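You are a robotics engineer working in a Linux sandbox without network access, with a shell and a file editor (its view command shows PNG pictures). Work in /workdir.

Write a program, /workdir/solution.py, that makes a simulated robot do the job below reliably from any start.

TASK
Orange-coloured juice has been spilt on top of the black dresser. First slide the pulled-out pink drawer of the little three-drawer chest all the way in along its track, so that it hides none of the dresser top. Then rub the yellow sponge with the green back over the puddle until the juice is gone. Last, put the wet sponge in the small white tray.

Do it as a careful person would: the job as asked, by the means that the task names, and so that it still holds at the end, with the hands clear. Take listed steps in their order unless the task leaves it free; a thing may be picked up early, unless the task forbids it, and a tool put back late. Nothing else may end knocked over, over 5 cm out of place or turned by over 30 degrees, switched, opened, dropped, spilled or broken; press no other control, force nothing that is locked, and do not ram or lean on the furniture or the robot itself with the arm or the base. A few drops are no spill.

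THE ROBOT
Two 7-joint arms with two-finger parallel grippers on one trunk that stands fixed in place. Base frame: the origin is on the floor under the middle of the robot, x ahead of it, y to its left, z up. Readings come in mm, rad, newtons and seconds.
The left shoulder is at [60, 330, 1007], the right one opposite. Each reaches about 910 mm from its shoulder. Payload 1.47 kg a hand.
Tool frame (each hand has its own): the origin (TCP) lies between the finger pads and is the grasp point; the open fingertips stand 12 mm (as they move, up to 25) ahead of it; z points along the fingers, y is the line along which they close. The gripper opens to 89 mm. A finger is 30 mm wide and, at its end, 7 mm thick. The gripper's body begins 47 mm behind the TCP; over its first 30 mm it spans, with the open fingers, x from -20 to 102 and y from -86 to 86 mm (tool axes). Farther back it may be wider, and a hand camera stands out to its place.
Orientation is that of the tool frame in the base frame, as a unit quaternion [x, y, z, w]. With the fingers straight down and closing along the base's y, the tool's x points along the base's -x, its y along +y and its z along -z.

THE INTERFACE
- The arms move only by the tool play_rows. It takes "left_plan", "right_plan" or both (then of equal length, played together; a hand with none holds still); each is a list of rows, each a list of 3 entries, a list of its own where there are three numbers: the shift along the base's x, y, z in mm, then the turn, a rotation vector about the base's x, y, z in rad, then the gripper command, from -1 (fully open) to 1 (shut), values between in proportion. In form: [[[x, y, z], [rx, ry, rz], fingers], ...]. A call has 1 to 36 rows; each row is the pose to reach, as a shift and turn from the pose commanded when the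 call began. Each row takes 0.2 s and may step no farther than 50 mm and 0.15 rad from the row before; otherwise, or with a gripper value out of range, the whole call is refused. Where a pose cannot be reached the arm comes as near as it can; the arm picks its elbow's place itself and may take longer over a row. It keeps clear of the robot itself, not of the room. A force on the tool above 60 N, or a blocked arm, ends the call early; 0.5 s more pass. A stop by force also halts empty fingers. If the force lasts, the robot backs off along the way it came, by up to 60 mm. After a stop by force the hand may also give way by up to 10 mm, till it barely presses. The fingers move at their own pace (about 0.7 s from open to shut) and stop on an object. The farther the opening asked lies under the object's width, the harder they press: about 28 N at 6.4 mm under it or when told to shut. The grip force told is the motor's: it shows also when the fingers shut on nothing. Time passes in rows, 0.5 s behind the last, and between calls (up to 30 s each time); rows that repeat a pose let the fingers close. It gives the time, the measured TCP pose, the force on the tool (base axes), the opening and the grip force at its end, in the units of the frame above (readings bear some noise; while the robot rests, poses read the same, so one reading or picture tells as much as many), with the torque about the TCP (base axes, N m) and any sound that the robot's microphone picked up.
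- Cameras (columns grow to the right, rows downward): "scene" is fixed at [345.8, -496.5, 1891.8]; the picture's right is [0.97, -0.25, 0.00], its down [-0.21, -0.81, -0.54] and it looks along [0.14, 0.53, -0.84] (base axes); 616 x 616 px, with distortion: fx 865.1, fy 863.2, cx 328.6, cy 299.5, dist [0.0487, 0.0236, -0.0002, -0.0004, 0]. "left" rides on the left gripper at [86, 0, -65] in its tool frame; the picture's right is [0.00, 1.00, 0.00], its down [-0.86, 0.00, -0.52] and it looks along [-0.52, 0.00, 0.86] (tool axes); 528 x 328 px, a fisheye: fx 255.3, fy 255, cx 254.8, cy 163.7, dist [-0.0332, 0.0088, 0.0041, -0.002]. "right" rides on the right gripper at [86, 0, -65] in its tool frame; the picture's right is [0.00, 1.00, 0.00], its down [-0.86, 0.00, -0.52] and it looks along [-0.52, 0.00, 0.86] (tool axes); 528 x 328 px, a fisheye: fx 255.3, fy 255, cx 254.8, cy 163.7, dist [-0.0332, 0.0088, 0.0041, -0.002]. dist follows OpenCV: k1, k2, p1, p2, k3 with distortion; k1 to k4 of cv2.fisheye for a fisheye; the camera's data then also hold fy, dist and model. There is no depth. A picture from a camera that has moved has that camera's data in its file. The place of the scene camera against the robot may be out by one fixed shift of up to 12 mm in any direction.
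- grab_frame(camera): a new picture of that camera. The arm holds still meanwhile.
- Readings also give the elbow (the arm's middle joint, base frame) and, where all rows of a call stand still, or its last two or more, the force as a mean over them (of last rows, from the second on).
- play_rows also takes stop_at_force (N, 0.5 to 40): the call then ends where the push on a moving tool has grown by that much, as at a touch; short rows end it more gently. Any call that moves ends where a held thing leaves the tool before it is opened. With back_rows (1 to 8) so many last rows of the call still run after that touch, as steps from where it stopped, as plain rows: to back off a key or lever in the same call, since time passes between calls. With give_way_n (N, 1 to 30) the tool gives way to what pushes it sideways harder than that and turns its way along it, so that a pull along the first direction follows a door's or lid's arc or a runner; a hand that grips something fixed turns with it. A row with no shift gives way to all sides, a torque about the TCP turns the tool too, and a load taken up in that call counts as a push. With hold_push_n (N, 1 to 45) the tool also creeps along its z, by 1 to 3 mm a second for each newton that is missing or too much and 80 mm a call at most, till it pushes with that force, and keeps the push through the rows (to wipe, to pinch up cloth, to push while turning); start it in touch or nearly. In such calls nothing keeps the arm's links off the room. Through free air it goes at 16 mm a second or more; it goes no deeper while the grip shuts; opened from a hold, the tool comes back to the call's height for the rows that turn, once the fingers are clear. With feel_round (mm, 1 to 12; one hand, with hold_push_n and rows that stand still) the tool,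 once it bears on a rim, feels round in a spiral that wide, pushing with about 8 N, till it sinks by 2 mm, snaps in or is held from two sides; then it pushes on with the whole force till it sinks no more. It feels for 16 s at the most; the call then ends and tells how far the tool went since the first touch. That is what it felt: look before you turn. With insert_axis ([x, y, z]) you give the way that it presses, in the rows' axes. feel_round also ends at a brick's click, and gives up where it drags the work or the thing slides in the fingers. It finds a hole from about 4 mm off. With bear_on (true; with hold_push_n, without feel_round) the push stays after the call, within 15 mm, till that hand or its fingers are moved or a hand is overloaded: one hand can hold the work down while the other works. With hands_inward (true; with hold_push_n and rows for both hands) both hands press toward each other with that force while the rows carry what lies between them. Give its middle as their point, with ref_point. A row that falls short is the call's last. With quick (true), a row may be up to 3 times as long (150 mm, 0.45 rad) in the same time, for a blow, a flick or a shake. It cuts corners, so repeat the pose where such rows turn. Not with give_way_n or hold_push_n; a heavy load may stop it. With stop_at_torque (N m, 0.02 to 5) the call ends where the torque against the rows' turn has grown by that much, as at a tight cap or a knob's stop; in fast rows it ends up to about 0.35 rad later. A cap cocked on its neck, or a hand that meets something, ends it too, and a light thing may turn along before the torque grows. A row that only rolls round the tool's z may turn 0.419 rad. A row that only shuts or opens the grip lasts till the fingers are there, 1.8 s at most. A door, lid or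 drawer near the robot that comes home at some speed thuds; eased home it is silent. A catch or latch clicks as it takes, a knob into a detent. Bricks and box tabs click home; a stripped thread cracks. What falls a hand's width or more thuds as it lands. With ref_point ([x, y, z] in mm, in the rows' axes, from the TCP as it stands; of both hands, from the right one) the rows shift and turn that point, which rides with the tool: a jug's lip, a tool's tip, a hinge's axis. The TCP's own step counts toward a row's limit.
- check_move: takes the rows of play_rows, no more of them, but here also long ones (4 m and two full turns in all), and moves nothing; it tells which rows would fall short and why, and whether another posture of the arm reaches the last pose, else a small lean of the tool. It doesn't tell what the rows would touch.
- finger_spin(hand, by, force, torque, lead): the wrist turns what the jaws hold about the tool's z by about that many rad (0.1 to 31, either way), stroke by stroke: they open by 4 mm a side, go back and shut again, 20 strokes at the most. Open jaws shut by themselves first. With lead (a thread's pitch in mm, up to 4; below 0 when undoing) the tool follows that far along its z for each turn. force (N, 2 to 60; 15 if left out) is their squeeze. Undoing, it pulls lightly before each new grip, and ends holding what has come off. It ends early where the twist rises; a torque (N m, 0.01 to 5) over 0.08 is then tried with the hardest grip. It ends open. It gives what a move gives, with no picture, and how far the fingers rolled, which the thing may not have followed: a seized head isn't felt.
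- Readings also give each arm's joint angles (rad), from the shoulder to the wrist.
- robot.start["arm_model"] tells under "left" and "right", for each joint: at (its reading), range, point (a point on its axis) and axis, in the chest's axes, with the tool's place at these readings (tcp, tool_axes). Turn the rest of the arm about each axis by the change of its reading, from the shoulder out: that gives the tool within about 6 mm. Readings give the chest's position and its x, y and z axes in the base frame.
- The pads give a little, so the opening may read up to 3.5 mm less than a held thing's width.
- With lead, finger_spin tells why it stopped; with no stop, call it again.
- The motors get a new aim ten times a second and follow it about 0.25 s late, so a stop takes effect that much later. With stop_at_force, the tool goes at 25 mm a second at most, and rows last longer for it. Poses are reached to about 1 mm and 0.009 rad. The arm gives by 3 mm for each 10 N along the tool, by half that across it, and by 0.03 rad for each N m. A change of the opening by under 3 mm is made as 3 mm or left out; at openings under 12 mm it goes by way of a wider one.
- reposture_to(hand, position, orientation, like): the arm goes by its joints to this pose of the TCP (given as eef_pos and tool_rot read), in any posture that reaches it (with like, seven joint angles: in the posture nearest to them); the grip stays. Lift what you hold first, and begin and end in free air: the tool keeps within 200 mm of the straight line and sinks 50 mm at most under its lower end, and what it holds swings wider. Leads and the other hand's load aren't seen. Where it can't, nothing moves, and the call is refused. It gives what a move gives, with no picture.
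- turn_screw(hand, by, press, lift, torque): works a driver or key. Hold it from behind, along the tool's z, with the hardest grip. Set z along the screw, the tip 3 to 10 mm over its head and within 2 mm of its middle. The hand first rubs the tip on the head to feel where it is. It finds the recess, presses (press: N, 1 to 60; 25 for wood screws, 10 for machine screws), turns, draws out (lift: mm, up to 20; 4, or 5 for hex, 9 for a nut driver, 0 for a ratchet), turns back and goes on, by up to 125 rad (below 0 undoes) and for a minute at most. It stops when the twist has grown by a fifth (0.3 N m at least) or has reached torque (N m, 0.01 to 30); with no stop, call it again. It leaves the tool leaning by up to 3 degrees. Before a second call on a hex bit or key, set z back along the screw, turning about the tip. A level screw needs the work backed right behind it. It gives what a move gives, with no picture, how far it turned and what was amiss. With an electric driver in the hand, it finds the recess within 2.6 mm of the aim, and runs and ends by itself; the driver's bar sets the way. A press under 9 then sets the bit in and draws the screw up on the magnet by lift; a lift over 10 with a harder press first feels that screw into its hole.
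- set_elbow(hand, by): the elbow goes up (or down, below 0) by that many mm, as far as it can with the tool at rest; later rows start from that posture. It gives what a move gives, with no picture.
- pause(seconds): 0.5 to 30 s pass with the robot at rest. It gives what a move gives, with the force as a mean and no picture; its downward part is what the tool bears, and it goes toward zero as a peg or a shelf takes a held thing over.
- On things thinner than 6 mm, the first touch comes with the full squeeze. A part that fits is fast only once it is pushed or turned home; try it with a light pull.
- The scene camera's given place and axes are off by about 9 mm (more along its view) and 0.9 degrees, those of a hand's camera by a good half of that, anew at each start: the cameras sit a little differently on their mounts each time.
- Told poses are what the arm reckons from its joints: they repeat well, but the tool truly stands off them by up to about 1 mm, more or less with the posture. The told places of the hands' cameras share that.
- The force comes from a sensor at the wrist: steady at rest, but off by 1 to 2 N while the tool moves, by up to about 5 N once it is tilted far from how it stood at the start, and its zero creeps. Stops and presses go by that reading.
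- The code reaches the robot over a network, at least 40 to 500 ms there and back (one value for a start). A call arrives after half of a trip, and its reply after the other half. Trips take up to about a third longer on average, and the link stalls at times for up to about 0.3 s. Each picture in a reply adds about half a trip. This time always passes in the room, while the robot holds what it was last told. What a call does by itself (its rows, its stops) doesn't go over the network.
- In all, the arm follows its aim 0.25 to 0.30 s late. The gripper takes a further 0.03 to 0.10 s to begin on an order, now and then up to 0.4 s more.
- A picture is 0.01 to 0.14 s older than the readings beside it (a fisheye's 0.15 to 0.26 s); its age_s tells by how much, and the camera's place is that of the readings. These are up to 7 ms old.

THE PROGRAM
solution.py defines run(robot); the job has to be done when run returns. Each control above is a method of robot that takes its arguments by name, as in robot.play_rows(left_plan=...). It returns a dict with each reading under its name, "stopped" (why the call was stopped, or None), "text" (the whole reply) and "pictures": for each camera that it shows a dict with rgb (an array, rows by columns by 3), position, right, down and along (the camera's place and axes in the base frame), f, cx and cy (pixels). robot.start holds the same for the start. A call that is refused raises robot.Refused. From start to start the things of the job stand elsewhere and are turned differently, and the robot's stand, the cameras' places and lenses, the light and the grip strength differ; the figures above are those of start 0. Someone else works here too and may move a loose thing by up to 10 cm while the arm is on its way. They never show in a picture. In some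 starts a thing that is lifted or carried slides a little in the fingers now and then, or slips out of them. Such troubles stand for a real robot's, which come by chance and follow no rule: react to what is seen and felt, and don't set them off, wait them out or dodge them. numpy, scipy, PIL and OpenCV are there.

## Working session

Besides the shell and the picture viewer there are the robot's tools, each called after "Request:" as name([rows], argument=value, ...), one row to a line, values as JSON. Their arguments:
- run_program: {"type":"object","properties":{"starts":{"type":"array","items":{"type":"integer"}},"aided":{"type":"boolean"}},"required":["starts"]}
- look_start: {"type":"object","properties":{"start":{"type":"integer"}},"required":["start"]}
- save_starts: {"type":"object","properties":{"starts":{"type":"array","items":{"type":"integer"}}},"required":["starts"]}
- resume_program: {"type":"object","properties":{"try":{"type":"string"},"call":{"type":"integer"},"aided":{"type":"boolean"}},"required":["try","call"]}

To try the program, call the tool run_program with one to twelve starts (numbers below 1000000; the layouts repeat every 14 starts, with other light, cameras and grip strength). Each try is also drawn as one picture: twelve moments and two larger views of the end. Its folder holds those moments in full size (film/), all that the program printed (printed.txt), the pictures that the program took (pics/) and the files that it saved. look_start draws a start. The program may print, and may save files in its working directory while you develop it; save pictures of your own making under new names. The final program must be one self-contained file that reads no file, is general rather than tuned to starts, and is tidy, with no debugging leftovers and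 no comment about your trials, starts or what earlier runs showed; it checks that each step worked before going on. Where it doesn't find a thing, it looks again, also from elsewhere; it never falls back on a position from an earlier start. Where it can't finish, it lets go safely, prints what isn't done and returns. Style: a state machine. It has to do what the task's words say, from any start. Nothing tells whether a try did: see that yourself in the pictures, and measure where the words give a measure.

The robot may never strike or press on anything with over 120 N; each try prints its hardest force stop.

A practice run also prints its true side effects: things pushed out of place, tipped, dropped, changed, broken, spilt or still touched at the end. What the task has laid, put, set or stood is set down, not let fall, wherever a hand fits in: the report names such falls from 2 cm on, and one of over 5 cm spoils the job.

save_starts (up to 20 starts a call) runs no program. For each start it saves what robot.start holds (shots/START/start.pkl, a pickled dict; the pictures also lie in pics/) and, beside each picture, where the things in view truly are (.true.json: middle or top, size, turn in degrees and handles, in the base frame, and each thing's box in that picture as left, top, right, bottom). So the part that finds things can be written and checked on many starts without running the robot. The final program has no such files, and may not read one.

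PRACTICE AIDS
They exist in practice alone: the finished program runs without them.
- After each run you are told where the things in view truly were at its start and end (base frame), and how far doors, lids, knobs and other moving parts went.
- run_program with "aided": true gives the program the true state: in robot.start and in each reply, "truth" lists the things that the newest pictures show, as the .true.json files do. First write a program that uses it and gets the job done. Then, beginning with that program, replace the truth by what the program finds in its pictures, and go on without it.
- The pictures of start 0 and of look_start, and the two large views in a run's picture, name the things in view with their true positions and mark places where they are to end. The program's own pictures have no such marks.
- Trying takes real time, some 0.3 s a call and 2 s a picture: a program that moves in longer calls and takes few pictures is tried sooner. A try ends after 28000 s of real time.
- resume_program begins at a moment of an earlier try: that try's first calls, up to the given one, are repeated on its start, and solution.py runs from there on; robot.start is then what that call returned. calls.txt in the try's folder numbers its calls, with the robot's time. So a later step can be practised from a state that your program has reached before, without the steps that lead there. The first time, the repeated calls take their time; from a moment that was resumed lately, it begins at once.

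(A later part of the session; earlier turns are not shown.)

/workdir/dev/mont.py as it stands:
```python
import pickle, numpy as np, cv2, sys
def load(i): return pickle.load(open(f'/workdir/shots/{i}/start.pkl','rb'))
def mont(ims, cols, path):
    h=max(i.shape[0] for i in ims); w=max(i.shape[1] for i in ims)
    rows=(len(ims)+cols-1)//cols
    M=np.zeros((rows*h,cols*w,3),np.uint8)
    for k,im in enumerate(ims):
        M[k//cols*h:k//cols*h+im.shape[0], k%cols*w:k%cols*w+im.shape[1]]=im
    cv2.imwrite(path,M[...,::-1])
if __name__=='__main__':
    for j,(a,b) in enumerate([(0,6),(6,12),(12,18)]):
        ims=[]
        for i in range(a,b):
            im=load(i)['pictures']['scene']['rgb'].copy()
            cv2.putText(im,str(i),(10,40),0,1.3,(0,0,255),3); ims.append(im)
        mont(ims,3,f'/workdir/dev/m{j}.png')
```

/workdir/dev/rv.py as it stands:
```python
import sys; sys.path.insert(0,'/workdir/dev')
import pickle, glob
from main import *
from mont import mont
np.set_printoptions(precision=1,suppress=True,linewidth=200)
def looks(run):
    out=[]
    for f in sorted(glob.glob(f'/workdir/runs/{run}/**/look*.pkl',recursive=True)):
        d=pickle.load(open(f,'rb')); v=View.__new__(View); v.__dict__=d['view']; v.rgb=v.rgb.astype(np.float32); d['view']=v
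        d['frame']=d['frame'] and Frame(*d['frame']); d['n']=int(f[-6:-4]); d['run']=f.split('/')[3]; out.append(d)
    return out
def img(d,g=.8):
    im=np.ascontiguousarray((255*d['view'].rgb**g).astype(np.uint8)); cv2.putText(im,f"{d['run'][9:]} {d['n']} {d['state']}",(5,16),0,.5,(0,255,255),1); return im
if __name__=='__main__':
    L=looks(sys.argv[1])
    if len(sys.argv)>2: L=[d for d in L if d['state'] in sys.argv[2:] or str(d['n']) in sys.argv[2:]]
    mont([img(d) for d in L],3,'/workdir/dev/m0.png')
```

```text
truly, at the start (base frame, mm): pink mini drawer middle [636.0, -260.0, 897.0], slid to 100.6 (shut 0.0, open 120.0); sponge middle [580.0, -30.0, 887.0]; drip tray middle [728.0, 156.0, 883.0], turned -93.0 degrees; hair clip jaw middle [586.0, -256.0, 890.0], turned to -0.0 degrees (shut 0.0, open 24.0); hair clip middle [598.0, -256.0, 891.0], turned -86.0 degrees; hair clip jaw middle [724.0, -261.0, 1163.0], turned to -0.0 degrees (shut 0.0, open 24.0); hair clip middle [736.0, -260.0, 1163.0], turned -82.0 degrees; green mini drawer middle [736.0, -266.0, 1043.0], slid to 0.0 (shut 0.0, open 120.0); hairpin tin lid middle [752.0, -263.0, 1150.0], turned to -0.0 degrees (shut 0.0, open 110.0); hairpin tin middle [753.0, -263.0, 1121.0], turned -98.0 degrees; receipt pad middle [752.0, -267.0, 1097.0], turned -87.0 degrees; bangle middle [672.0, -262.0, 890.0], turned -94.0 degrees; lashes box middle [599.0, 296.0, 900.0], turned -76.0 degrees; blue mini drawer middle [736.0, -266.0, 970.0], slid to 0.0 (shut 0.0, open 120.0); mini drawer chest middle [754.0, -267.0, 983.0], turned -94.0 degrees; bangle middle [772.0, -268.0, 1038.0], turned -90.0 degrees
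truly, at the end (base frame, mm): pink mini drawer middle [748.0, -266.0, 897.0], slid to 0.0 (shut 0.0, open 120.0); sponge middle [655.0, 8.0, 887.0]; drip tray middle [728.0, 156.0, 883.0], turned -93.0 degrees; lashes box middle [599.0, 296.0, 900.0], turned -76.0 degrees; gold choker middle [597.0, 400.0, 875.0], turned -94.0 degrees; bead bracelet middle [599.0, 418.0, 885.0], turned -94.0 degrees; cold cream jar lid middle [683.0, 355.0, 923.0], turned -89.0 degrees; cold cream jar middle [683.0, 355.0, 898.0], turned -89.0 degrees; hair clip jaw middle [698.0, -262.0, 1036.0], turned to -0.0 degrees (shut 0.0, open 24.0); perfume bottle cap middle [786.0, 319.0, 986.0], turned -91.0 degrees; hair clip jaw middle [699.0, -261.0, 963.0], turned to -0.0 degrees (shut 0.0, open 24.0); hair clip jaw middle [735.0, -261.0, 1163.0], turned to -0.0 degrees (shut 0.0, open 24.0); eyeshadow palette middle [678.0, 444.0, 891.0], turned -94.0 degrees
truly, parts that move: pink mini drawer slides from 0 (shut) to 120 (open) mm: 100.6 at the start, -0 to 100.6 on the way, 0 at the end; hair clip jaw turns from 0 (shut) to 24 (open) degrees: -0 at the start, -0 to -0 on the way, -0 at the end; hair clip jaw turns from 0 (shut) to 24 (open) degrees: -0 at the start, -0 to -0 on the way, -0 at the end; green mini drawer slides from 0 (shut) to 120 (open) mm: 0 at the start, 0 to 0 on the way, 0 at the end; hairpin tin lid turns from 0 (shut) to 110 (open) degrees: -0 at the start, -0 to -0 on the way, -0 at the end; blue mini drawer slides from 0 (shut) to 120 (open) mm: 0 at the start, 0 to 0 on the way, 0 at the end; hair clip jaw turns from 0 (shut) to 24 (open) degrees: -0 at the start, -0 to -0 on the way, -0 at the end; hair clip jaw turns from 0 (shut) to 24 (open) degrees: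 -0 at the start, -0 to -0 on the way, -0 at the end
fich@0 medr@6 pudr@11 chdr@23 pudr@25 chdr@36 su@41 apsp@44 grsp@47 chju@58 ru@60 chju@92(0.850) ru@94 chju@128(0.049) aptr@130 lego@132 su@142 apsp@146 grsp@148 aptr@161 lego@162 su@173 apsp@177 grsp@179 aptr@191 lego@192 su@203 apsp@206 grsp@209 aptr@220 lego@222 su@232 apsp@236 grsp@238 aptr@250 lego@251 su@261 apsp@265 grsp@267 aptr@279 lego@280 su@291 apsp@294 grsp@296 aptr@308 lego@310 su@320 apsp@323 grsp@326 aptr@338 lego@340 su@350 apsp@353 grsp@356 aptr@368 lego@370 su@380 apsp@383 grsp@386 aptr@398 lego@399 su@409 apsp@413 grsp@415 aptr@427 lego@428 su@439 apsp@442 grsp@444 aptr@456 lego@458 su@468 apsp@471 grsp@474 aptr@485 lego@487 su@497 apsp@501 grsp@503 aptr@515 lego@516 su@527 apsp@530 grsp@532 aptr@545 lego@546 su@556 apsp@560 grsp@562 aptr@574 lego@575 su@586 apsp@589 grsp@591 aptr@604 lego@605 su@615 apsp@618 grsp@621 aptr@633 lego@634 su@644 apsp@648 grsp@650 aptr@663 lego@665 su@675 apsp@678 grsp@681 aptr@693 lego@694 su@704 apsp@708 grsp@710 aptr@722 lego@723 su@734 apsp@737 grsp@740 aptr@752 lego@753 su@763 apsp@767 grsp@769 aptr@781 lego@782 su@792 apsp@796 grsp@798 aptr@810 lego@812 su@822 apsp@826 grsp@828 aptr@840 lego@841 Giving up: SURVEY keeps failing.
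Not done: the sponge is not in the tray.

start 106: the program ran to its end; ended at 172 s after 72 calls; force stops 0; side effects: none; picture: runs/014_start106/film.png
truly, at the start (base frame, mm): pink mini drawer middle [567.0, -229.0, 894.0], slid to 110.0 (shut 0.0, open 120.0); sponge middle [573.0, -18.0, 883.0]; drip tray middle [570.0, 175.0, 879.0], turned -7.0 degrees; hair clip jaw middle [517.0, -229.0, 887.0], turned to -0.0 degrees (shut 0.0, open 24.0); hair clip middle [529.0, -228.0, 887.0], turned -82.0 degrees; hair clip jaw middle [664.0, -224.0, 1160.0], turned to -0.0 degrees (shut 0.0, open 24.0); hair clip middle [676.0, -223.0, 1160.0], turned -78.0 degrees; green mini drawer middle [677.0, -228.0, 1040.0], slid to 0.0 (shut 0.0, open 120.0); bangle middle [603.0, -229.0, 887.0], turned -90.0 degrees; receipt pad middle [693.0, -228.0, 1093.0], turned -83.0 degrees; hairpin tin middle [693.0, -224.0, 1117.0], turned -94.0 degrees; hairpin tin lid middle [693.0, -224.0, 1146.0], turned to -0.0 degrees (shut 0.0, open 110.0); blue mini drawer middle [677.0, -228.0, 967.0], slid to 0.0 (shut 0.0, open 120.0); mini drawer chest middle [695.0, -228.0, 980.0], turned -90.0 degrees; bangle middle [713.0, -228.0, 1035.0], turned -86.0 degrees; bangle middle [713.0, -228.0, 962.0], turned -86.0 degrees
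truly, at the end (base frame, mm): pink mini drawer middle [679.0, -228.0, 894.0], slid to 0.0 (shut 0.0, open 120.0); sponge middle [568.0, 175.0, 887.0]; drip tray middle [570.0, 175.0, 879.0], turned -7.0 degrees; lashes box middle [501.0, 323.0, 897.0], turned -72.0 degrees; cold cream jar lid middle [580.0, 388.0, 920.0], turned -85.0 degrees; gold choker middle [492.0, 426.0, 872.0], turned -90.0 degrees; cold cream jar middle [580.0, 388.0, 895.0], turned -85.0 degrees; bead bracelet middle [492.0, 444.0, 882.0], turned -90.0 degrees; perfume bottle cap middle [685.0, 359.0, 983.0], turned -87.0 degrees; hair serum bottle cap middle [747.0, 177.0, 1039.0], turned -92.0 degrees; hair clip jaw middle [629.0, -228.0, 1033.0], turned to -0.0 degrees (shut 0.0, open 24.0); eyeshadow palette lid middle [569.0, 474.0, 913.0], turned to -0.0 degrees (shut 0.0, open 110.0); hair clip jaw middle [666.0, -224.0, 1160.0], turned to -0.0 degrees (shut 0.0, open 24.0); perfume bottle middle [685.0, 359.0, 926.0], turned -87.0 degrees; eyeshadow palette middle [570.0, 474.0, 904.0], turned -86.0 degrees; night milk bottle cap middle [751.0, 285.0, 977.0], turned -88.0 degrees
truly, parts that move: pink mini drawer slides from 0 (shut) to 120 (open) mm: 110 at the start, 0 to 110 on the way, 0 at the end; hair clip jaw turns from 0 (shut) to 24 (open) degrees: -0 at the start, -0 to -0 on the way, -0 at the end; hair clip jaw turns from 0 (shut) to 24 (open) degrees: -0 at the start, -0 to -0 on the way, -0 at the end; green mini drawer slides from 0 (shut) to 120 (open) mm: 0 at the start, 0 to 0 on the way, 0 at the end; hairpin tin lid turns from 0 (shut) to 110 (open) degrees: -0 at the start, -0 to -0 on the way, -0 at the end; blue mini drawer slides from 0 (shut) to 120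 (open) mm: 0 at the start, 0 to 0 on the way, 0 at the end; hair clip jaw turns from 0 (shut) to 24 (open) degrees: -0 at the start, -0 to -0 on the way, -0 at the end; hair clip jaw turns from 0 (shut) to 24 (open) degrees: -0 at the start, -0 to -0 on the way, -0 at the end
fich@0 medr@7 pudr@11 chdr@23 pudr@25 chdr@35 su@40 apsp@42 grsp@45 chju@57 ru@58 chju@86(1.136) ru@88 chju@117(0.055) ru@119 chju@147(0.013) aptr@150 laintr@156 su@164 The job is done.

start 107: the program ran to its end; ended at 165 s after 87 calls; force stops 0; side effects: none; picture: runs/014_start107/film.png
truly, at the start (base frame, mm): pink mini drawer middle [605.0, -151.0, 897.0], slid to 98.8 (shut 0.0, open 120.0); sponge middle [632.0, 78.0, 886.0]; drip tray middle [625.0, 246.0, 882.0], turned 34.0 degrees; lashes box middle [517.0, 399.0, 900.0], turned -71.0 degrees; hair clip jaw middle [691.0, -144.0, 1162.0], turned to -0.0 degrees (shut 0.0, open 24.0); hair clip jaw middle [555.0, -152.0, 890.0], turned to -0.0 degrees (shut 0.0, open 24.0); hair clip middle [702.0, -143.0, 1162.0], turned -77.0 degrees; cold cream jar lid middle [596.0, 466.0, 923.0], turned -84.0 degrees; hair clip middle [567.0, -151.0, 890.0], turned -81.0 degrees; hair serum bottle cap middle [766.0, 259.0, 1041.0], turned -91.0 degrees; cold cream jar middle [596.0, 466.0, 898.0], turned -84.0 degrees; hairpin tin lid middle [719.0, -144.0, 1149.0], turned to -0.0 degrees (shut 0.0, open 110.0); gold choker middle [507.0, 503.0, 875.0], turned -89.0 degrees; hairpin tin middle [719.0, -144.0, 1120.0], turned -93.0 degrees; green mini drawer middle [704.0, -148.0, 1043.0], slid to 0.0 (shut 0.0, open 120.0); receipt pad middle [720.0, -148.0, 1096.0], turned -82.0 degrees
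truly, at the end (base frame, mm): pink mini drawer middle [704.0, -148.0, 897.0], slid to 0.0 (shut 0.0, open 120.0); sponge middle [624.0, 245.0, 890.0]; drip tray middle [625.0, 246.0, 882.0], turned 34.0 degrees; lashes box middle [517.0, 399.0, 900.0], turned -71.0 degrees; hair serum bottle cap middle [766.0, 259.0, 1041.0], turned -91.0 degrees; cold cream jar lid middle [596.0, 466.0, 923.0], turned -84.0 degrees; cold cream jar middle [596.0, 466.0, 898.0], turned -84.0 degrees; gold choker middle [507.0, 503.0, 875.0], turned -89.0 degrees; perfume bottle cap middle [701.0, 439.0, 985.0], turned -86.0 degrees; bead bracelet middle [506.0, 521.0, 885.0], turned -89.0 degrees; hair serum bottle middle [766.0, 259.0, 956.0], turned -91.0 degrees; musk box middle [775.0, 124.0, 966.0], turned -90.0 degrees; body lotion bottle cap middle [767.0, 33.0, 1018.0], turned -86.0 degrees; hair clip jaw middle [654.0, -149.0, 1036.0], turned to -0.0 degrees (shut 0.0, open 24.0); night milk bottle cap middle [768.0, 367.0, 979.0], turned -87.0 degrees; perfume bottle middle [701.0, 439.0, 928.0], turned -86.0 degrees
truly, parts that move: pink mini drawer slides from 0 (shut) to 120 (open) mm: 98.8 at the start, -0 to 98.8 on the way, 0 at the end; hair clip jaw turns from 0 (shut) to 24 (open) degrees: -0 at the start, -0 to -0 on the way, -0 at the end; hair clip jaw turns from 0 (shut) to 24 (open) degrees: -0 at the start, -0 to -0 on the way, -0 at the end; hairpin tin lid turns from 0 (shut) to 110 (open) degrees: -0 at the start, -0 to -0 on the way, -0 at the end; green mini drawer slides from 0 (shut) to 120 (open) mm: 0 at the start, 0 to 0 on the way, 0 at the end; blue mini drawer slides from 0 (shut) to 120 (open) mm: 0 at the start, 0 to 0 on the way, 0 at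 the end; hair clip jaw turns from 0 (shut) to 24 (open) degrees: -0 at the start, -0 to -0 on the way, -0 at the end; hair clip jaw turns from 0 (shut) to 24 (open) degrees: -0 at the start, -0 to -0 on the way, -0 at the end
fich@0 medr@6 pudr@10 chdr@22 pudr@24 chdr@33 su@38 apsp@39 su@42 apsp@44 su@47 apsp@49 su@51 apsp@53 su@56 apsp@58 su@60 apsp@62 su@65 apsp@67 grsp@70 chju@82 ru@85 chju@113(0.425) ru@115 chju@142(0.038) aptr@144 laintr@151 su@158 The job is done.

start 108: the program ran to its end; ended at 167 s after 67 calls; force stops 0; side effects: none; picture: runs/014_start108/film.png
truly, at the start (base frame, mm): pink mini drawer middle [602.0, -105.0, 905.0], slid to 116.2 (shut 0.0, open 120.0); sponge middle [514.0, 88.0, 895.0]; drip tray middle [584.0, 310.0, 891.0], turned 89.0 degrees; hair clip jaw middle [553.0, -111.0, 898.0], turned to -0.0 degrees (shut 0.0, open 24.0); hair clip middle [564.0, -109.0, 899.0], turned -76.0 degrees; hair clip jaw middle [668.0, -97.0, 1044.0], turned to -0.0 degrees (shut 0.0, open 24.0); hair clip jaw middle [668.0, -96.0, 971.0], turned to -0.0 degrees (shut 0.0, open 24.0); bangle middle [638.0, -101.0, 898.0], turned -84.0 degrees; hair clip jaw middle [704.0, -89.0, 1171.0], turned to -0.0 degrees (shut 0.0, open 24.0); hair clip middle [716.0, -86.0, 1171.0], turned -72.0 degrees; green mini drawer middle [718.0, -91.0, 1051.0], slid to 0.0 (shut 0.0, open 120.0); lashes box middle [483.0, 437.0, 908.0], turned -65.0 degrees; receipt pad middle [734.0, -90.0, 1105.0], turned -76.0 degrees; hairpin tin middle [733.0, -86.0, 1129.0], turned -87.0 degrees; hairpin tin lid middle [733.0, -86.0, 1158.0], turned to -0.0 degrees (shut 0.0, open 110.0); blue mini drawer middle [718.0, -91.0, 978.0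], slid to 0.0 (shut 0.0, open 120.0)
truly, at the end (base frame, mm): pink mini drawer middle [730.0, -90.0, 905.0], slid to 0.0 (shut 0.0, open 120.0); sponge middle [584.0, 310.0, 899.0]; drip tray middle [584.0, 310.0, 891.0], turned 89.0 degrees; lashes box middle [483.0, 437.0, 908.0], turned -65.0 degrees; hair serum bottle cap middle [743.0, 319.0, 1050.0], turned -86.0 degrees; body lotion bottle cap middle [764.0, 94.0, 1027.0], turned -81.0 degrees; cold cream jar lid middle [554.0, 510.0, 931.0], turned -78.0 degrees; musk box middle [764.0, 186.0, 975.0], turned -84.0 degrees; hair serum bottle middle [743.0, 319.0, 965.0], turned -86.0 degrees; cold cream jar middle [554.0, 510.0, 906.0], turned -78.0 degrees; hair clip jaw middle [680.0, -95.0, 1044.0], turned to -0.0 degrees (shut 0.0, open 24.0); perfume bottle cap middle [662.0, 493.0, 994.0], turned -81.0 degrees; gold choker middle [462.0, 539.0, 883.0], turned -83.0 degrees; body lotion bottle middle [764.0, 94.0, 953.0], turned -81.0 degrees; bead bracelet middle [460.0, 556.0, 893.0], turned -83.0 degrees; hair clip jaw middle [716.0, -88.0, 1171.0], turned to -0.0 degrees (shut 0.0, open 24.0)
truly, parts that move: pink mini drawer slides from 0 (shut) to 120 (open) mm: 116.2 at the start, -0 to 116.2 on the way, 0 at the end; hair clip jaw turns from 0 (shut) to 24 (open) degrees: -0 at the start, -0 to -0 on the way, -0 at the end; hair clip jaw turns from 0 (shut) to 24 (open) degrees: -0 at the start, -0 to -0 on the way, -0 at the end; hair clip jaw turns from 0 (shut) to 24 (open) degrees: -0 at the start, -0 to -0 on the way, -0 at the end; hair clip jaw turns from 0 (shut) to 24 (open) degrees: -0 at the start, -0 to -0 on the way, -0 at the end; green mini drawer slides from 0 (shut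) to 120 (open) mm: 0 at the start, 0 to 0 on the way, 0 at the end; hairpin tin lid turns from 0 (shut) to 110 (open) degrees: -0 at the start, -0 to -0 on the way, -0 at the end; blue mini drawer slides from 0 (shut) to 120 (open) mm: 0 at the start, 0 to 0 on the way, 0 at the end
fich@0 medr@7 pudr@12 chdr@25 pudr@27 chdr@38 su@44 apsp@46 grsp@51 chju@64 ru@67 chju@101(0.745) ru@103 chju@137(0.013) aptr@140 laintr@149 su@156 The job is done.

start 109: the program ran to its end; ended at 954 s after 529 calls; force stops 0; side effects: none; picture: runs/014_start109/film.png
truly, at the start (base frame, mm): pink mini drawer middle [623.0, -208.0, 904.0], slid to 110.0 (shut 0.0, open 120.0); sponge middle [552.0, 5.0, 893.0]; drip tray middle [692.0, 202.0, 889.0], turned 172.0 degrees; greeting cards box middle [575.0, -919.0, 1042.0], turned 169.0 degrees; lashes box middle [592.0, 347.0, 907.0], turned -75.0 degrees; hair clip jaw middle [573.0, -204.0, 897.0], turned to -0.0 degrees (shut 0.0, open 24.0); hair clip middle [585.0, -205.0, 897.0], turned -86.0 degrees; ubtan jar lid middle [681.0, -805.0, 1004.0], turned -153.0 degrees; ubtan jar middle [681.0, -805.0, 984.0], turned -153.0 degrees
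truly, at the end (base frame, mm): pink mini drawer middle [744.0, -214.0, 904.0], slid to 0.0 (shut 0.0, open 120.0); sponge middle [657.0, 67.0, 893.0]; drip tray middle [692.0, 202.0, 889.0], turned 172.0 degrees; lashes box middle [592.0, 347.0, 907.0], turned -75.0 degrees; cold cream jar lid middle [676.0, 407.0, 930.0], turned -88.0 degrees; gold choker middle [590.0, 451.0, 882.0], turned -93.0 degrees; bead bracelet middle [591.0, 469.0, 892.0], turned -93.0 degrees; cold cream jar middle [676.0, 407.0, 905.0], turned -88.0 degrees; hair serum bottle cap middle [828.0, 186.0, 1048.0], turned -96.0 degrees; perfume bottle cap middle [779.0, 372.0, 992.0], turned -91.0 degrees
truly, parts that move: pink mini drawer slides from 0 (shut) to 120 (open) mm: 110 at the start, -0 to 110 on the way, 0 at the end; hair clip jaw turns from 0 (shut) to 24 (open) degrees: -0 at the start, -0 to -0 on the way, -0 at the end; hair clip jaw turns from 0 (shut) to 24 (open) degrees: -0 at the start, -0 to -0 on the way, -0 at the end; hair clip jaw turns from 0 (shut) to 24 (open) degrees: -0 at the start, -0 to -0 on the way, -0 at the end; green mini drawer slides from 0 (shut) to 120 (open) mm: 0 at the start, 0 to 0 on the way, 0 at the end; hairpin tin lid turns from 0 (shut) to 110 (open) degrees: -0 at the start, -0 to -0 on the way, -0 at the end; blue mini drawer slides from 0 (shut) to 120 (open) mm: 0 at the start, 0 to 0 on the way, 0 at the end; hair clip jaw turns from 0 (shut) to 24 (open) degrees: -0 at the start, -0 to -0 on the way, -0 at the end
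fich@0 medr@6 pudr@20 chdr@32 pudr@34 chdr@44 su@49 apsp@51 grsp@55 chju@66 ru@68 chju@96(0.536) ru@98 chju@126(0.054) ru@128 chju@156(0.015) aptr@157 lego@162 su@173 apsp@176 grsp@179 aptr@190 lego@194 su@205 apsp@209 grsp@211 aptr@222 lego@227 su@237 apsp@241 grsp@243 aptr@254 lego@259 su@269 apsp@273 grsp@275 aptr@286 lego@291 su@302 apsp@305 grsp@308 aptr@319 lego@324 su@334 apsp@338 grsp@340 aptr@351 lego@356 su@366 apsp@370 grsp@372 aptr@383 lego@388 su@398 apsp@402 grsp@404 aptr@415 lego@420 su@430 apsp@434 grsp@436 aptr@447 lego@452 su@462 apsp@466 grsp@468 aptr@480 lego@484 su@495 apsp@498 grsp@500 aptr@511 lego@516 su@527 apsp@530 grsp@532 aptr@544 lego@548 su@559 apsp@562 grsp@564 aptr@576 lego@581 su@592 apsp@595 grsp@598 aptr@609 lego@613 su@624 apsp@628 grsp@630 aptr@641 lego@646 su@656 apsp@660 grsp@662 aptr@673 lego@678 su@689 apsp@692 grsp@694 aptr@706 lego@710 su@720 apsp@724 grsp@726 aptr@738 lego@742 su@753 apsp@756 grsp@758 aptr@769 lego@774 su@785 apsp@788 grsp@791 aptr@802 lego@806 su@817 apsp@820 grsp@823 aptr@834 lego@839 su@850 apsp@853 grsp@855 aptr@867 lego@871 su@882 apsp@886 grsp@888 aptr@900 lego@904 su@915 apsp@918 grsp@921 aptr@932 lego@937 Giving up: SURVEY keeps failing.
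Not done: the sponge is not in the tray.

start 110: the program ran to its end; ended at 191 s after 74 calls; force stops 0; side effects: none; picture: runs/014_start110/film.png
truly, at the start (base frame, mm): pink mini drawer middle [617.0, -236.0, 890.0], slid to 110.0 (shut 0.0, open 120.0); sponge middle [661.0, 10.0, 880.0]; drip tray middle [666.0, 181.0, 876.0], turned 91.0 degrees; hair oil bottle middle [576.0, -857.0, 1026.0], turned -164.0 degrees; greeting cards box middle [554.0, -946.0, 1028.0], turned 168.0 degrees; lashes box middle [598.0, 319.0, 884.0], turned -146.0 degrees; ubtan jar lid middle [663.0, -834.0, 990.0], turned -154.0 degrees; ubtan jar middle [663.0, -834.0, 971.0], turned -154.0 degrees; perfume bottle cap middle [749.0, -695.0, 1037.0], turned -109.0 degrees
truly, at the end (base frame, mm): pink mini drawer middle [729.0, -245.0, 890.0], slid to -0.0 (shut 0.0, open 120.0); sponge middle [668.0, 181.0, 884.0]; drip tray middle [666.0, 181.0, 876.0], turned 91.0 degrees; lashes box middle [598.0, 319.0, 884.0], turned -146.0 degrees; gold choker middle [598.0, 423.0, 868.0], turned -94.0 degrees; cold cream jar lid middle [683.0, 377.0, 916.0], turned -89.0 degrees; bead bracelet middle [599.0, 441.0, 878.0], turned -94.0 degrees; hair clip jaw middle [679.0, -240.0, 1029.0], turned to -0.0 degrees (shut 0.0, open 24.0); cold cream jar middle [683.0, 377.0, 891.0], turned -89.0 degrees; hair clip jaw middle [716.0, -240.0, 1156.0], turned to -0.0 degrees (shut 0.0, open 24.0); hair clip middle [728.0, -239.0, 1156.0], turned -83.0 degrees; perfume bottle cap middle [785.0, 340.0, 979.0], turned -92.0 degrees; eyeshadow palette lid middle [679.0, 465.0, 909.0], turned to -0.0 degrees (shut 0.0, open 110.0); green mini drawer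 middle [729.0, -245.0, 1036.0], slid to 0.0 (shut 0.0, open 120.0)
truly, parts that move: pink mini drawer slides from 0 (shut) to 120 (open) mm: 110 at the start, -0 to 110 on the way, -0 at the end; eyeshadow palette lid turns from 0 (shut) to 110 (open) degrees: -0 at the start, -0 to -0 on the way, -0 at the end; hair clip jaw turns from 0 (shut) to 24 (open) degrees: -0 at the start, -0 to -0 on the way, -0 at the end; hair clip jaw turns from 0 (shut) to 24 (open) degrees: -0 at the start, -0 to -0 on the way, -0 at the end; green mini drawer slides from 0 (shut) to 120 (open) mm: 0 at the start, 0 to 0 on the way, 0 at the end; hairpin tin lid turns from 0 (shut) to 110 (open) degrees: -0 at the start, -0 to -0 on the way, -0 at the end; blue mini drawer slides from 0 (shut) to 120 (open) mm: 0 at the start, 0 to 0 on the way, 0 at the end; hair clip jaw turns from 0 (shut) to 24 (open) degrees: -0 at the start, -0 to -0 on the way, -0 at the end
fich@0 medr@7 pudr@22 chdr@34 pudr@36 chdr@47 su@52 apsp@54 grsp@57 chju@70 ru@72 chju@101(0.612) ru@103 chju@132(0.050) ru@134 chju@163(0.020) aptr@165 laintr@174 su@181 The job is done.

start 111: the program ran to its end; ended at 268 s after 158 calls; force stops 0; side effects: none; picture: runs/014_start111/film.png
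truly, at the start (base frame, mm): pink mini drawer middle [585.0, -258.0, 890.0], slid to 105.5 (shut 0.0, open 120.0); sponge middle [664.0, -23.0, 879.0]; drip tray middle [640.0, 199.0, 875.0], turned -2.0 degrees; hair clip jaw middle [535.0, -256.0, 883.0], turned to -0.0 degrees (shut 0.0, open 24.0); hair clip jaw middle [677.0, -256.0, 1156.0], turned to -0.0 degrees (shut 0.0, open 24.0); hair clip middle [547.0, -256.0, 883.0], turned -84.0 degrees; hair clip middle [689.0, -255.0, 1156.0], turned -80.0 degrees; hairpin tin lid middle [706.0, -257.0, 1142.0], turned to -0.0 degrees (shut 0.0, open 110.0); hairpin tin middle [706.0, -257.0, 1113.0], turned -96.0 degrees; green mini drawer middle [690.0, -261.0, 1036.0], slid to 0.0 (shut 0.0, open 120.0); receipt pad middle [706.0, -261.0, 1089.0], turned -85.0 degrees; bangle middle [621.0, -259.0, 883.0], turned -92.0 degrees; blue mini drawer middle [690.0, -261.0, 963.0], slid to 0.0 (shut 0.0, open 120.0); bangle middle [726.0, -261.0, 1031.0], turned -88.0 degrees; mini drawer chest middle [708.0, -261.0, 975.0], turned -92.0 degrees; bangle middle [726.0, -261.0, 958.0], turned -88.0 degrees
truly, at the end (base frame, mm): pink mini drawer middle [694.0, -261.0, 890.0], slid to -0.0 (shut 0.0, open 120.0); sponge middle [641.0, 62.0, 879.0]; drip tray middle [640.0, 199.0, 875.0], turned -2.0 degrees; lashes box middle [533.0, 296.0, 884.0], turned -127.0 degrees; cold cream jar lid middle [615.0, 358.0, 916.0], turned -87.0 degrees; gold choker middle [528.0, 400.0, 868.0], turned -92.0 degrees; bead bracelet middle [528.0, 418.0, 878.0], turned -92.0 degrees; cold cream jar middle [615.0, 358.0, 891.0], turned -87.0 degrees; perfume bottle cap middle [719.0, 326.0, 978.0], turned -89.0 degrees;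 hair clip jaw middle [680.0, -256.0, 1156.0], turned to -0.0 degrees (shut 0.0, open 24.0); eyeshadow palette lid middle [607.0, 445.0, 908.0], turned to -0.0 degrees (shut 0.0, open 110.0); hair serum bottle cap middle [774.0, 142.0, 1034.0], turned -94.0 degrees; eyeshadow palette middle [607.0, 445.0, 900.0], turned -88.0 degrees; hair clip middle [692.0, -255.0, 1156.0], turned -80.0 degrees; eyeshadow palette lid middle [607.0, 447.0, 892.0], turned to -0.0 degrees (shut 0.0, open 110.0); eyeshadow palette middle [607.0, 447.0, 884.0], turned -92.0 degrees
truly, parts that move: pink mini drawer slides from 0 (shut) to 120 (open) mm: 105.5 at the start, 0 to 105.5 on the way, -0 at the end; hair clip jaw turns from 0 (shut) to 24 (open) degrees: -0 at the start, -0 to -0 on the way, -0 at the end; hair clip jaw turns from 0 (shut) to 24 (open) degrees: -0 at the start, -0 to -0 on the way, -0 at the end; hairpin tin lid turns from 0 (shut) to 110 (open) degrees: -0 at the start, -0 to -0 on the way, -0 at the end; green mini drawer slides from 0 (shut) to 120 (open) mm: 0 at the start, 0 to 0 on the way, 0 at the end; blue mini drawer slides from 0 (shut) to 120 (open) mm: 0 at the start, 0 to 0 on the way, 0 at the end; hair clip jaw turns from 0 (shut) to 24 (open) degrees: -0 at the start, -0 to -0 on the way, -0 at the end; hair clip jaw turns from 0 (shut) to 24 (open) degrees: -0 at the start, -0 to -0 on the way, -0 at the end
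fich@0 medr@6 pudr@11 chdr@22 pudr@24 chdr@34 su@39 apsp@41 grsp@44 chju@55 ru@57 chju@86(0.875) ru@88 chju@117(0.044) aptr@119 aptr@124 aptr@130 aptr@135 aptr@140 aptr@145 aptr@151 aptr@156 aptr@161 aptr@166 aptr@172 aptr@177 aptr@182 aptr@188 aptr@193 aptr@198 aptr@204 aptr@209 aptr@214 aptr@220 aptr@225 aptr@230 aptr@235 aptr@241 aptr@246 Giving up: APPROACH_TRAY keeps failing.
lego@251 Not done: the sponge is not in the tray.

start 112: the program ran to its end; ended at 147 s after 64 calls; force stops 0; side effects: none; picture: runs/014_start112/film.png
truly, at the start (base frame, mm): pink mini drawer middle [622.0, -175.0, 897.0], slid to 98.8 (shut 0.0, open 120.0); sponge middle [649.0, 11.0, 886.0]; drip tray middle [535.0, 201.0, 882.0], turned -55.0 degrees; hair clip jaw middle [572.0, -179.0, 890.0], turned to -0.0 degrees (shut 0.0, open 24.0); hair clip middle [584.0, -178.0, 890.0], turned -78.0 degrees; hair clip jaw middle [707.0, -164.0, 1163.0], turned to -0.0 degrees (shut 0.0, open 24.0); green mini drawer middle [720.0, -167.0, 1043.0], slid to 0.0 (shut 0.0, open 120.0); bangle middle [657.0, -172.0, 890.0], turned -86.0 degrees; hair clip middle [719.0, -162.0, 1163.0], turned -73.0 degrees; receipt pad middle [736.0, -165.0, 1096.0], turned -78.0 degrees; hairpin tin middle [736.0, -161.0, 1120.0], turned -89.0 degrees; blue mini drawer middle [720.0, -167.0, 970.0], slid to 0.0 (shut 0.0, open 120.0); hairpin tin lid middle [735.0, -161.0, 1149.0], turned to -0.0 degrees (shut 0.0, open 110.0); lashes box middle [501.0, 368.0, 891.0], turned -144.0 degrees; mini drawer chest middle [737.0, -165.0, 982.0], turned -85.0 degrees; bangle middle [756.0, -164.0, 965.0], turned -81.0 degrees
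truly, at the end (base frame, mm): pink mini drawer middle [722.0, -166.0, 897.0], slid to -0.0 (shut 0.0, open 120.0); sponge middle [524.0, 201.0, 890.0]; drip tray middle [532.0, 199.0, 882.0], turned -54.0 degrees; lashes box middle [501.0, 368.0, 891.0], turned -144.0 degrees; cold cream jar lid middle [575.0, 439.0, 923.0], turned -80.0 degrees; hair serum bottle cap middle [758.0, 243.0, 1041.0], turned -88.0 degrees; cold cream jar middle [575.0, 439.0, 898.0], turned -80.0 degrees; gold choker middle [484.0, 471.0, 875.0], turned -85.0 degrees; bead bracelet middle [483.0, 489.0, 885.0], turned -85.0 degrees; perfume bottle cap middle [683.0, 419.0, 985.0], turned -83.0 degrees; hair serum bottle middle [758.0, 243.0, 957.0], turned -88.0 degrees; perfume bottle middle [683.0, 419.0, 928.0], turned -83.0 degrees; night milk bottle cap middle [754.0, 351.0, 979.0], turned -84.0 degrees; eyeshadow palette lid middle [558.0, 525.0, 915.0], turned to -0.0 degrees (shut 0.0, open 110.0); musk box middle [775.0, 109.0, 967.0], turned -86.0 degrees; eyeshadow palette middle [558.0, 525.0, 907.0], turned -81.0 degrees
truly, parts that move: pink mini drawer slides from 0 (shut) to 120 (open) mm: 98.8 at the start, -0 to 98.8 on the way, -0 at the end; hair clip jaw turns from 0 (shut) to 24 (open) degrees: -0 at the start, -0 to -0 on the way, -0 at the end; hair clip jaw turns from 0 (shut) to 24 (open) degrees: -0 at the start, -0 to -0 on the way, -0 at the end; green mini drawer slides from 0 (shut) to 120 (open) mm: 0 at the start, 0 to 0 on the way, 0 at the end; blue mini drawer slides from 0 (shut) to 120 (open) mm: 0 at the start, 0 to 0 on the way, 0 at the end; hairpin tin lid turns from 0 (shut) to 110 (open) degrees: -0 at the start, -0 to -0 on the way,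 -0 at the end; hair clip jaw turns from 0 (shut) to 24 (open) degrees: -0 at the start, -0 to -0 on the way, -0 at the end; hair clip jaw turns from 0 (shut) to 24 (open) degrees: -0 at the start, -0 to -0 on the way, -0 at the end
fich@0 medr@7 pudr@11 chdr@23 pudr@25 chdr@36 su@41 apsp@43 grsp@47 chju@59 ru@61 chju@91(0.460) ru@93 chju@122(0.044) aptr@124 laintr@131 su@138 The job is done.

start 113: the program ran to its end; ended at 393 s after 214 calls; force stops 0; side effects: none; picture: runs/014_start113/film.png
truly, at the start (base frame, mm): pink mini drawer middle [667.0, -144.0, 902.0], slid to 106.0 (shut 0.0, open 120.0); sponge middle [738.0, 102.0, 891.0]; drip tray middle [648.0, 273.0, 887.0], turned -179.0 degrees; hair clip jaw middle [617.0, -149.0, 895.0], turned to -0.0 degrees (shut 0.0, open 24.0); hair clip middle [629.0, -147.0, 895.0], turned -76.0 degrees; lashes box middle [538.0, 397.0, 905.0], turned -65.0 degrees; hair clip jaw middle [759.0, -129.0, 1168.0], turned to -0.0 degrees (shut 0.0, open 24.0); bangle middle [702.0, -140.0, 895.0], turned -84.0 degrees; hair clip middle [770.0, -126.0, 1168.0], turned -72.0 degrees; green mini drawer middle [772.0, -132.0, 1048.0], slid to 0.0 (shut 0.0, open 120.0); hairpin tin middle [787.0, -126.0, 1125.0], turned -87.0 degrees; receipt pad middle [788.0, -130.0, 1101.0], turned -76.0 degrees; hairpin tin lid middle [787.0, -126.0, 1154.0], turned to -0.0 degrees (shut 0.0, open 110.0); blue mini drawer middle [772.0, -132.0, 975.0], slid to 0.0 (shut 0.0, open 120.0); cold cream jar lid middle [610.0, 470.0, 928.0], turned -78.0 degrees
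truly, at the end (base frame, mm): pink mini drawer middle [784.0, -129.0, 902.0], slid to 0.0 (shut 0.0, open 120.0); sponge middle [652.0, 129.0, 891.0]; drip tray middle [648.0, 273.0, 887.0], turned -179.0 degrees; lashes box middle [538.0, 397.0, 905.0], turned -65.0 degrees; cold cream jar lid middle [610.0, 470.0, 928.0], turned -78.0 degrees; gold choker middle [518.0, 499.0, 880.0], turned -83.0 degrees; cold cream jar middle [610.0, 470.0, 903.0], turned -78.0 degrees; bead bracelet middle [516.0, 517.0, 890.0], turned -83.0 degrees; hair serum bottle cap middle [798.0, 279.0, 1047.0], turned -86.0 degrees; perfume bottle cap middle [718.0, 453.0, 991.0], turned -81.0 degrees
truly, parts that move: pink mini drawer slides from 0 (shut) to 120 (open) mm: 106 at the start, -0 to 106 on the way, 0 at the end; hair clip jaw turns from 0 (shut) to 24 (open) degrees: -0 at the start, -0 to -0 on the way, -0 at the end; hair clip jaw turns from 0 (shut) to 24 (open) degrees: -0 at the start, -0 to -0 on the way, -0 at the end; green mini drawer slides from 0 (shut) to 120 (open) mm: 0 at the start, 0 to 0 on the way, 0 at the end; hairpin tin lid turns from 0 (shut) to 110 (open) degrees: -0 at the start, -0 to -0 on the way, -0 at the end; blue mini drawer slides from 0 (shut) to 120 (open) mm: 0 at the start, 0 to 0 on the way, 0 at the end; hair clip jaw turns from 0 (shut) to 24 (open) degrees: -0 at the start, -0 to -0 on the way, -0 at the end; hair clip jaw turns from 0 (shut) to 24 (open) degrees: -0 at the start, -0 to -0 on the way, -0 at the end
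fich@0 medr@9 pudr@14 chdr@27 pudr@30 chdr@41 su@46 apsp@49 slsp@52 su@64 apsp@68 grsp@72 chju@85 ru@86 chju@119(0.570) ru@121 chju@152(0.018) aptr@155 lego@161 su@173 apsp@177 su@180 apsp@182 su@185 apsp@187 su@190 apsp@193 su@195 apsp@198 su@201 apsp@203 su@206 apsp@208 su@211 apsp@214 su@216 apsp@219 su@222 apsp@224 su@227 apsp@229 su@232 apsp@235 su@237 apsp@240 su@242 apsp@245 su@248 apsp@250 su@253 apsp@256 su@258 apsp@261 su@263 apsp@266 su@269 apsp@271 su@274 apsp@277 grsp@279 aptr@292 lego@296 su@308 apsp@312 su@315 apsp@317 grsp@320 aptr@332 lego@338 su@350 apsp@353 grsp@356 aptr@368 lego@373 Giving up: SURVEY keeps failing.
Not done: the sponge is not in the tray.
```

```bash
cd /workdir; ls runs | tail -14; mkdir -p keep; for s in 105 109 111 113; do echo == $s; sed -n '/^approach_tray/,$p' runs/014_start$s/log.txt | sed 's/ q \[[^]]*\]//; s/ re 0\.0[01][0-9]//; s/  */ /g; s/\[ /[/g' | cut -c1-140 | head -22; done; echo == 107;  sed -n '/^survey/,$p' runs/014_start107/log.txt | sed 's/ q \[[^]]*\]//; s/ re 0\.0[01][0-9]//; s/  */ /g; s/\[ /[/g' | cut -c1-140 | head -14
```

```text
013_start100
013_start101
014_start102
014_start103
014_start104
014_start105
014_start106
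014_start107
014_start108
014_start109
014_start110
014_start111
014_start112
014_start113
== 105
approach_tray 129.6 F[658.5 -273.1 870.2]-2.7
 l t=132.2 aim [-15.5 294.2 82. ] yaw 0 off [0.7 -0.4 -0.1] F [-0.3 -0.1 0.2] w 36.0 5.8 
 look 11
 sponge_lead 57.50
let_go 132.2 F[658.5 -273.1 870.2]-2.7
 l t=133.6 aim [-15.5 294.2 82. ] yaw 0 off [0.7 -0.4 -0.1] F [-0.2 -0.1 0.2] w 36.0 6.4 
 l t=134.9 aim [-20. 280. 82.] yaw 0 off [0.1 -0.2 -0.5] F [0. 0.2 -0.1] w 36.0 6.2 
 l t=139.4 aim [-20. 280. 33.] yaw 0 off [0.5 -0.7 11.9] F [-0.4 -0.1 2. ] w 36.0 7.5 stopped in row 19 (left hand): the force on the tool c
 touch_down 44.93
 l t=140.7 aim [-19.5 279.3 44.9] yaw 0 off [-0.4 0.5 -0.9] F [0.2 -0.1 0.4] w 70.0 0.0 
 l t=142.4 aim [-19.5 279.3 115. ] yaw 0 off [-0.8 0.2 -0.4] F [-0.1 -0.2 0.5] w 70.0 0.0 
survey 142.4 F[658.5 -273.1 870.2]-2.7
 l t=144.3 aim [-90. 300. 245.] yaw -5 off [-0.8 0.3 0. ] F [0.1 -0.2 0.5] w 70.0 0.1 
 l t=145.9 aim [-90. 300. 245.] yaw -5 off [-0.7 0.2 0. ] F [0.1 -0.2 0.5] w 88.8 0.0 
 look 12
 climb ([49.9 434.2 22.5 -91. ],1.00)
 tray [49.9 434.2 22.5 -91. ]
 climb ([-15.4 281.6 31. 1. ],0.90)
 sponge [-15.4 281.6 31. 1. ]
approach_sponge 145.9 F[658.5 -273.1 870.2]-2.7
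 l t=148.2 aim [-20.4 281.5 115. ] yaw 1 off [-0.2 0.1 -0.7] F [0.2 -0.2 0.1] w 88.8 0.1 
 look 13
== 109
approach_tray 157.3 F[657.1 -213.6 877.7]-3.5
 l t=159.7 aim [-52.6 275.5 82. ] yaw 0 off [-0.6 0.6 -0.5] F [1.4 1.4 -0.9] w 35.5 6.8 
 look 12
 sponge_lead 5.50
 climb ([12. 416.2 21.8 -5. ],0.94)
 tray [12. 416.2 21.8 -5. ]
 lay_down [6.5 416.7 37. -5. ]
 l t=162.3 aim [6.5 416.7 82. ] yaw -5 off [-0.6 -0.1 0. ] F [1.1 1.2 -1. ] w 35.5 6.3 
 look 13
 sponge_lead 49.50
let_go 162.3 F[657.1 -213.6 877.7]-3.5
 l t=163.5 aim [6.5 416.7 82. ] yaw -5 off [-0.7 -0.2 -0.1] F [1.4 1.1 -1.2] w 35.5 6.4 
 l t=165.7 aim [-20. 280. 82.] yaw 30 off [-0.6 -0.3 -0.1] F [1.8 1. -0.9] w 35.5 6.2 
 l t=170.0 aim [-20. 280. 33.] yaw 30 off [-0.2 -0. 12.2] F [1.8 1.2 0.5] w 35.5 6.9 stopped in row 19 (left hand): the force on the tool ch
 touch_down 45.23
 l t=171.2 aim [-20.2 280. 45.2] yaw 30 off [-0.4 0.1 -0.7] F [1.8 1.1 -0.8] w 69.4 0.1 
 l t=172.8 aim [-20.2 280. 115. ] yaw 30 off [-0.3 0.5 -0.9] F [1.9 1.1 -0.9] w 69.4 0.0 
survey 172.8 F[657.1 -213.6 877.7]-3.5
 l t=174.8 aim [-90. 300. 245.] yaw -5 off [-0.5 0.3 -1.1] F [1.4 1.5 -1. ] w 69.4 0.1 
 l t=176.2 aim [-90. 300. 245.] yaw -5 off [-0.6 0.2 -1. ] F [1.2 1.4 -0.7] w 88.3 0.0 
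 look 14
 climb ([12.4 415.5 21.8 -4.5],0.99)
== 111
approach_tray 119.1 F[606. -259.5 862.9]-1.6
 l t=121.5 aim [-45.5 319.4 82. ] yaw 0 off [0.2 -0.2 0.2] F [0.5 0.7 0.7] w 35.7 5.8 
 look 11
 sponge_lead 8.50
 climb ([21. 460.5 21. -1. ],0.83)
 tray [21. 460.5 21. -1. ]
 lay_down [12.5 460.6 37. -1. ]
 l t=124.2 aim [12.5 460.6 82. ] yaw -1 off [-0.4 0.5 0.2] F [0.1 0.3 0.3] w 35.7 6.3 
 look 12
 sponge_lead 7.50
 climb ([18.4 459.8 24. -1.5],0.31)
 tray_end None
approach_tray 124.2 F[606. -259.5 862.9]-1.6
 l t=126.8 aim [-44. 320.5 82. ] yaw 0 off [0.1 0.3 0.3] F [0. 0.8 0.5] w 35.7 6.7 
 look 13
 sponge_lead 8.50
 climb ([20.6 461.2 20.2 -1.5],0.86)
 tray [20.6 461.2 20.2 -1.5]
 lay_down [12.1 461.5 37. -1.5]
 l t=129.5 aim [12.1 461.5 82. ] yaw -1 off [0.2 -0.2 0. ] F [0.3 0.7 0.4] w 35.7 6.7 
 look 14
 sponge_lead 7.50
== 113
approach_tray 154.6 F[698.4 -147. 875.3]5.9
 l t=157.5 aim [-67.2 282.6 82. ] yaw 0 off [-0.4 0.4 0.1] F [-0.8 0.5 1.6] w 35.9 6.3 
 look 14
 sponge_lead 4.50
 climb ([-2.6 423. 23.2 -6. ],0.95)
 tray [-2.6 423. 23.2 -6. ]
 lay_down [-7.1 423.5 37. -6. ]
 l t=160.7 aim [-7.1 423.5 82. ] yaw -6 off [-0.9 0.1 -0.6] F [-1. 0.6 1.5] w 35.9 5.8 
 look 15
 sponge_lead 57.50
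let_go 160.7 F[698.4 -147. 875.3]5.9
 l t=162.4 aim [-7.1 423.5 82. ] yaw -6 off [-0.8 0. -0.6] F [-1. 0.6 1.5] w 35.9 6.1 
 l t=165.0 aim [-20. 280. 82.] yaw 0 off [-0.4 -0.1 -0.3] F [-0.8 0.8 1.6] w 35.9 6.3 
 l t=169.6 aim [-20. 280. 33.] yaw 0 off [-0.1 -0. 11.6] F [-1.1 0.4 3.7] w 36.3 6.6 stopped in row 19 (left hand): the force on the tool ch
 touch_down 44.63
 l t=171.4 aim [-20.1 280. 44.6] yaw -0 off [-0.4 0.3 -0.5] F [-0.8 0.2 1.3] w 70.6 0.0 
 l t=173.3 aim [-20.1 280. 115. ] yaw -0 off [-0.2 0.6 -0.5] F [-0.7 0.4 2.1] w 70.6 0.1 
survey 173.3 F[698.4 -147. 875.3]5.9
 l t=175.3 aim [-90. 300. 245.] yaw -5 off [-0.1 0.1 -0.3] F [-0.8 0.6 1.7] w 70.6 0.1 
 l t=176.9 aim [-90. 300. 245.] yaw -5 off [-0.2 -0.1 -0.8] F [-0.6 0.3 1.6] w 88.9 0.1 
 look 16
 climb ([-1.9 423. 24. -5. ],0.99)
== 107
survey 37.5 F[616.4 -151.9 864.4]1.8
 l t=39.3 aim [-90. 300. 245.] yaw -5 off [0.4 0.1 -0.2] F [-0.1 0.5 -0.1] w 88.9 0.0 
 look 6
 climb ([21.8 400.5 27. 32.5],1.00)
 tray [21.8 400.5 27. 32.5]
 climb ([22.9 232.9 31. 33. ],0.76)
 sponge [22.9 232.9 31. 33. ]
 juice (<(5618, 3) [-102. 36. 0.]..[-14. 130. 0.]>)
approach_sponge 39.3 F[616.4 -151.9 867.4]1.8
 l t=41.8 aim [18.7 230.2 115. ] yaw 33 off [-0. 0.7 -0.8] F [0. 0.2 0.3] w 88.9 0.0 
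 look 7
 climb ([22.9 229.9 31. 31.5],0.25)
 sponge None
survey 41.8 F[616.4 -151.9 867.4]1.8
```

```bash
cd /workdir && python3 - <<'E'
import sys; sys.path.insert(0,'dev')
from rv import *
S={105:[6,11,14],109:[6,12,13],111:[6,11,12],113:[15,16,17],107:[6,7,19]}
a=[]
for s,ns in S.items(): a+=[d for d in looks(f'014_start{s}') if d['n'] in ns]
mont([img(d,.6) for d in a],3,'dev/m0.png')
E
```

```text
(no output)
```

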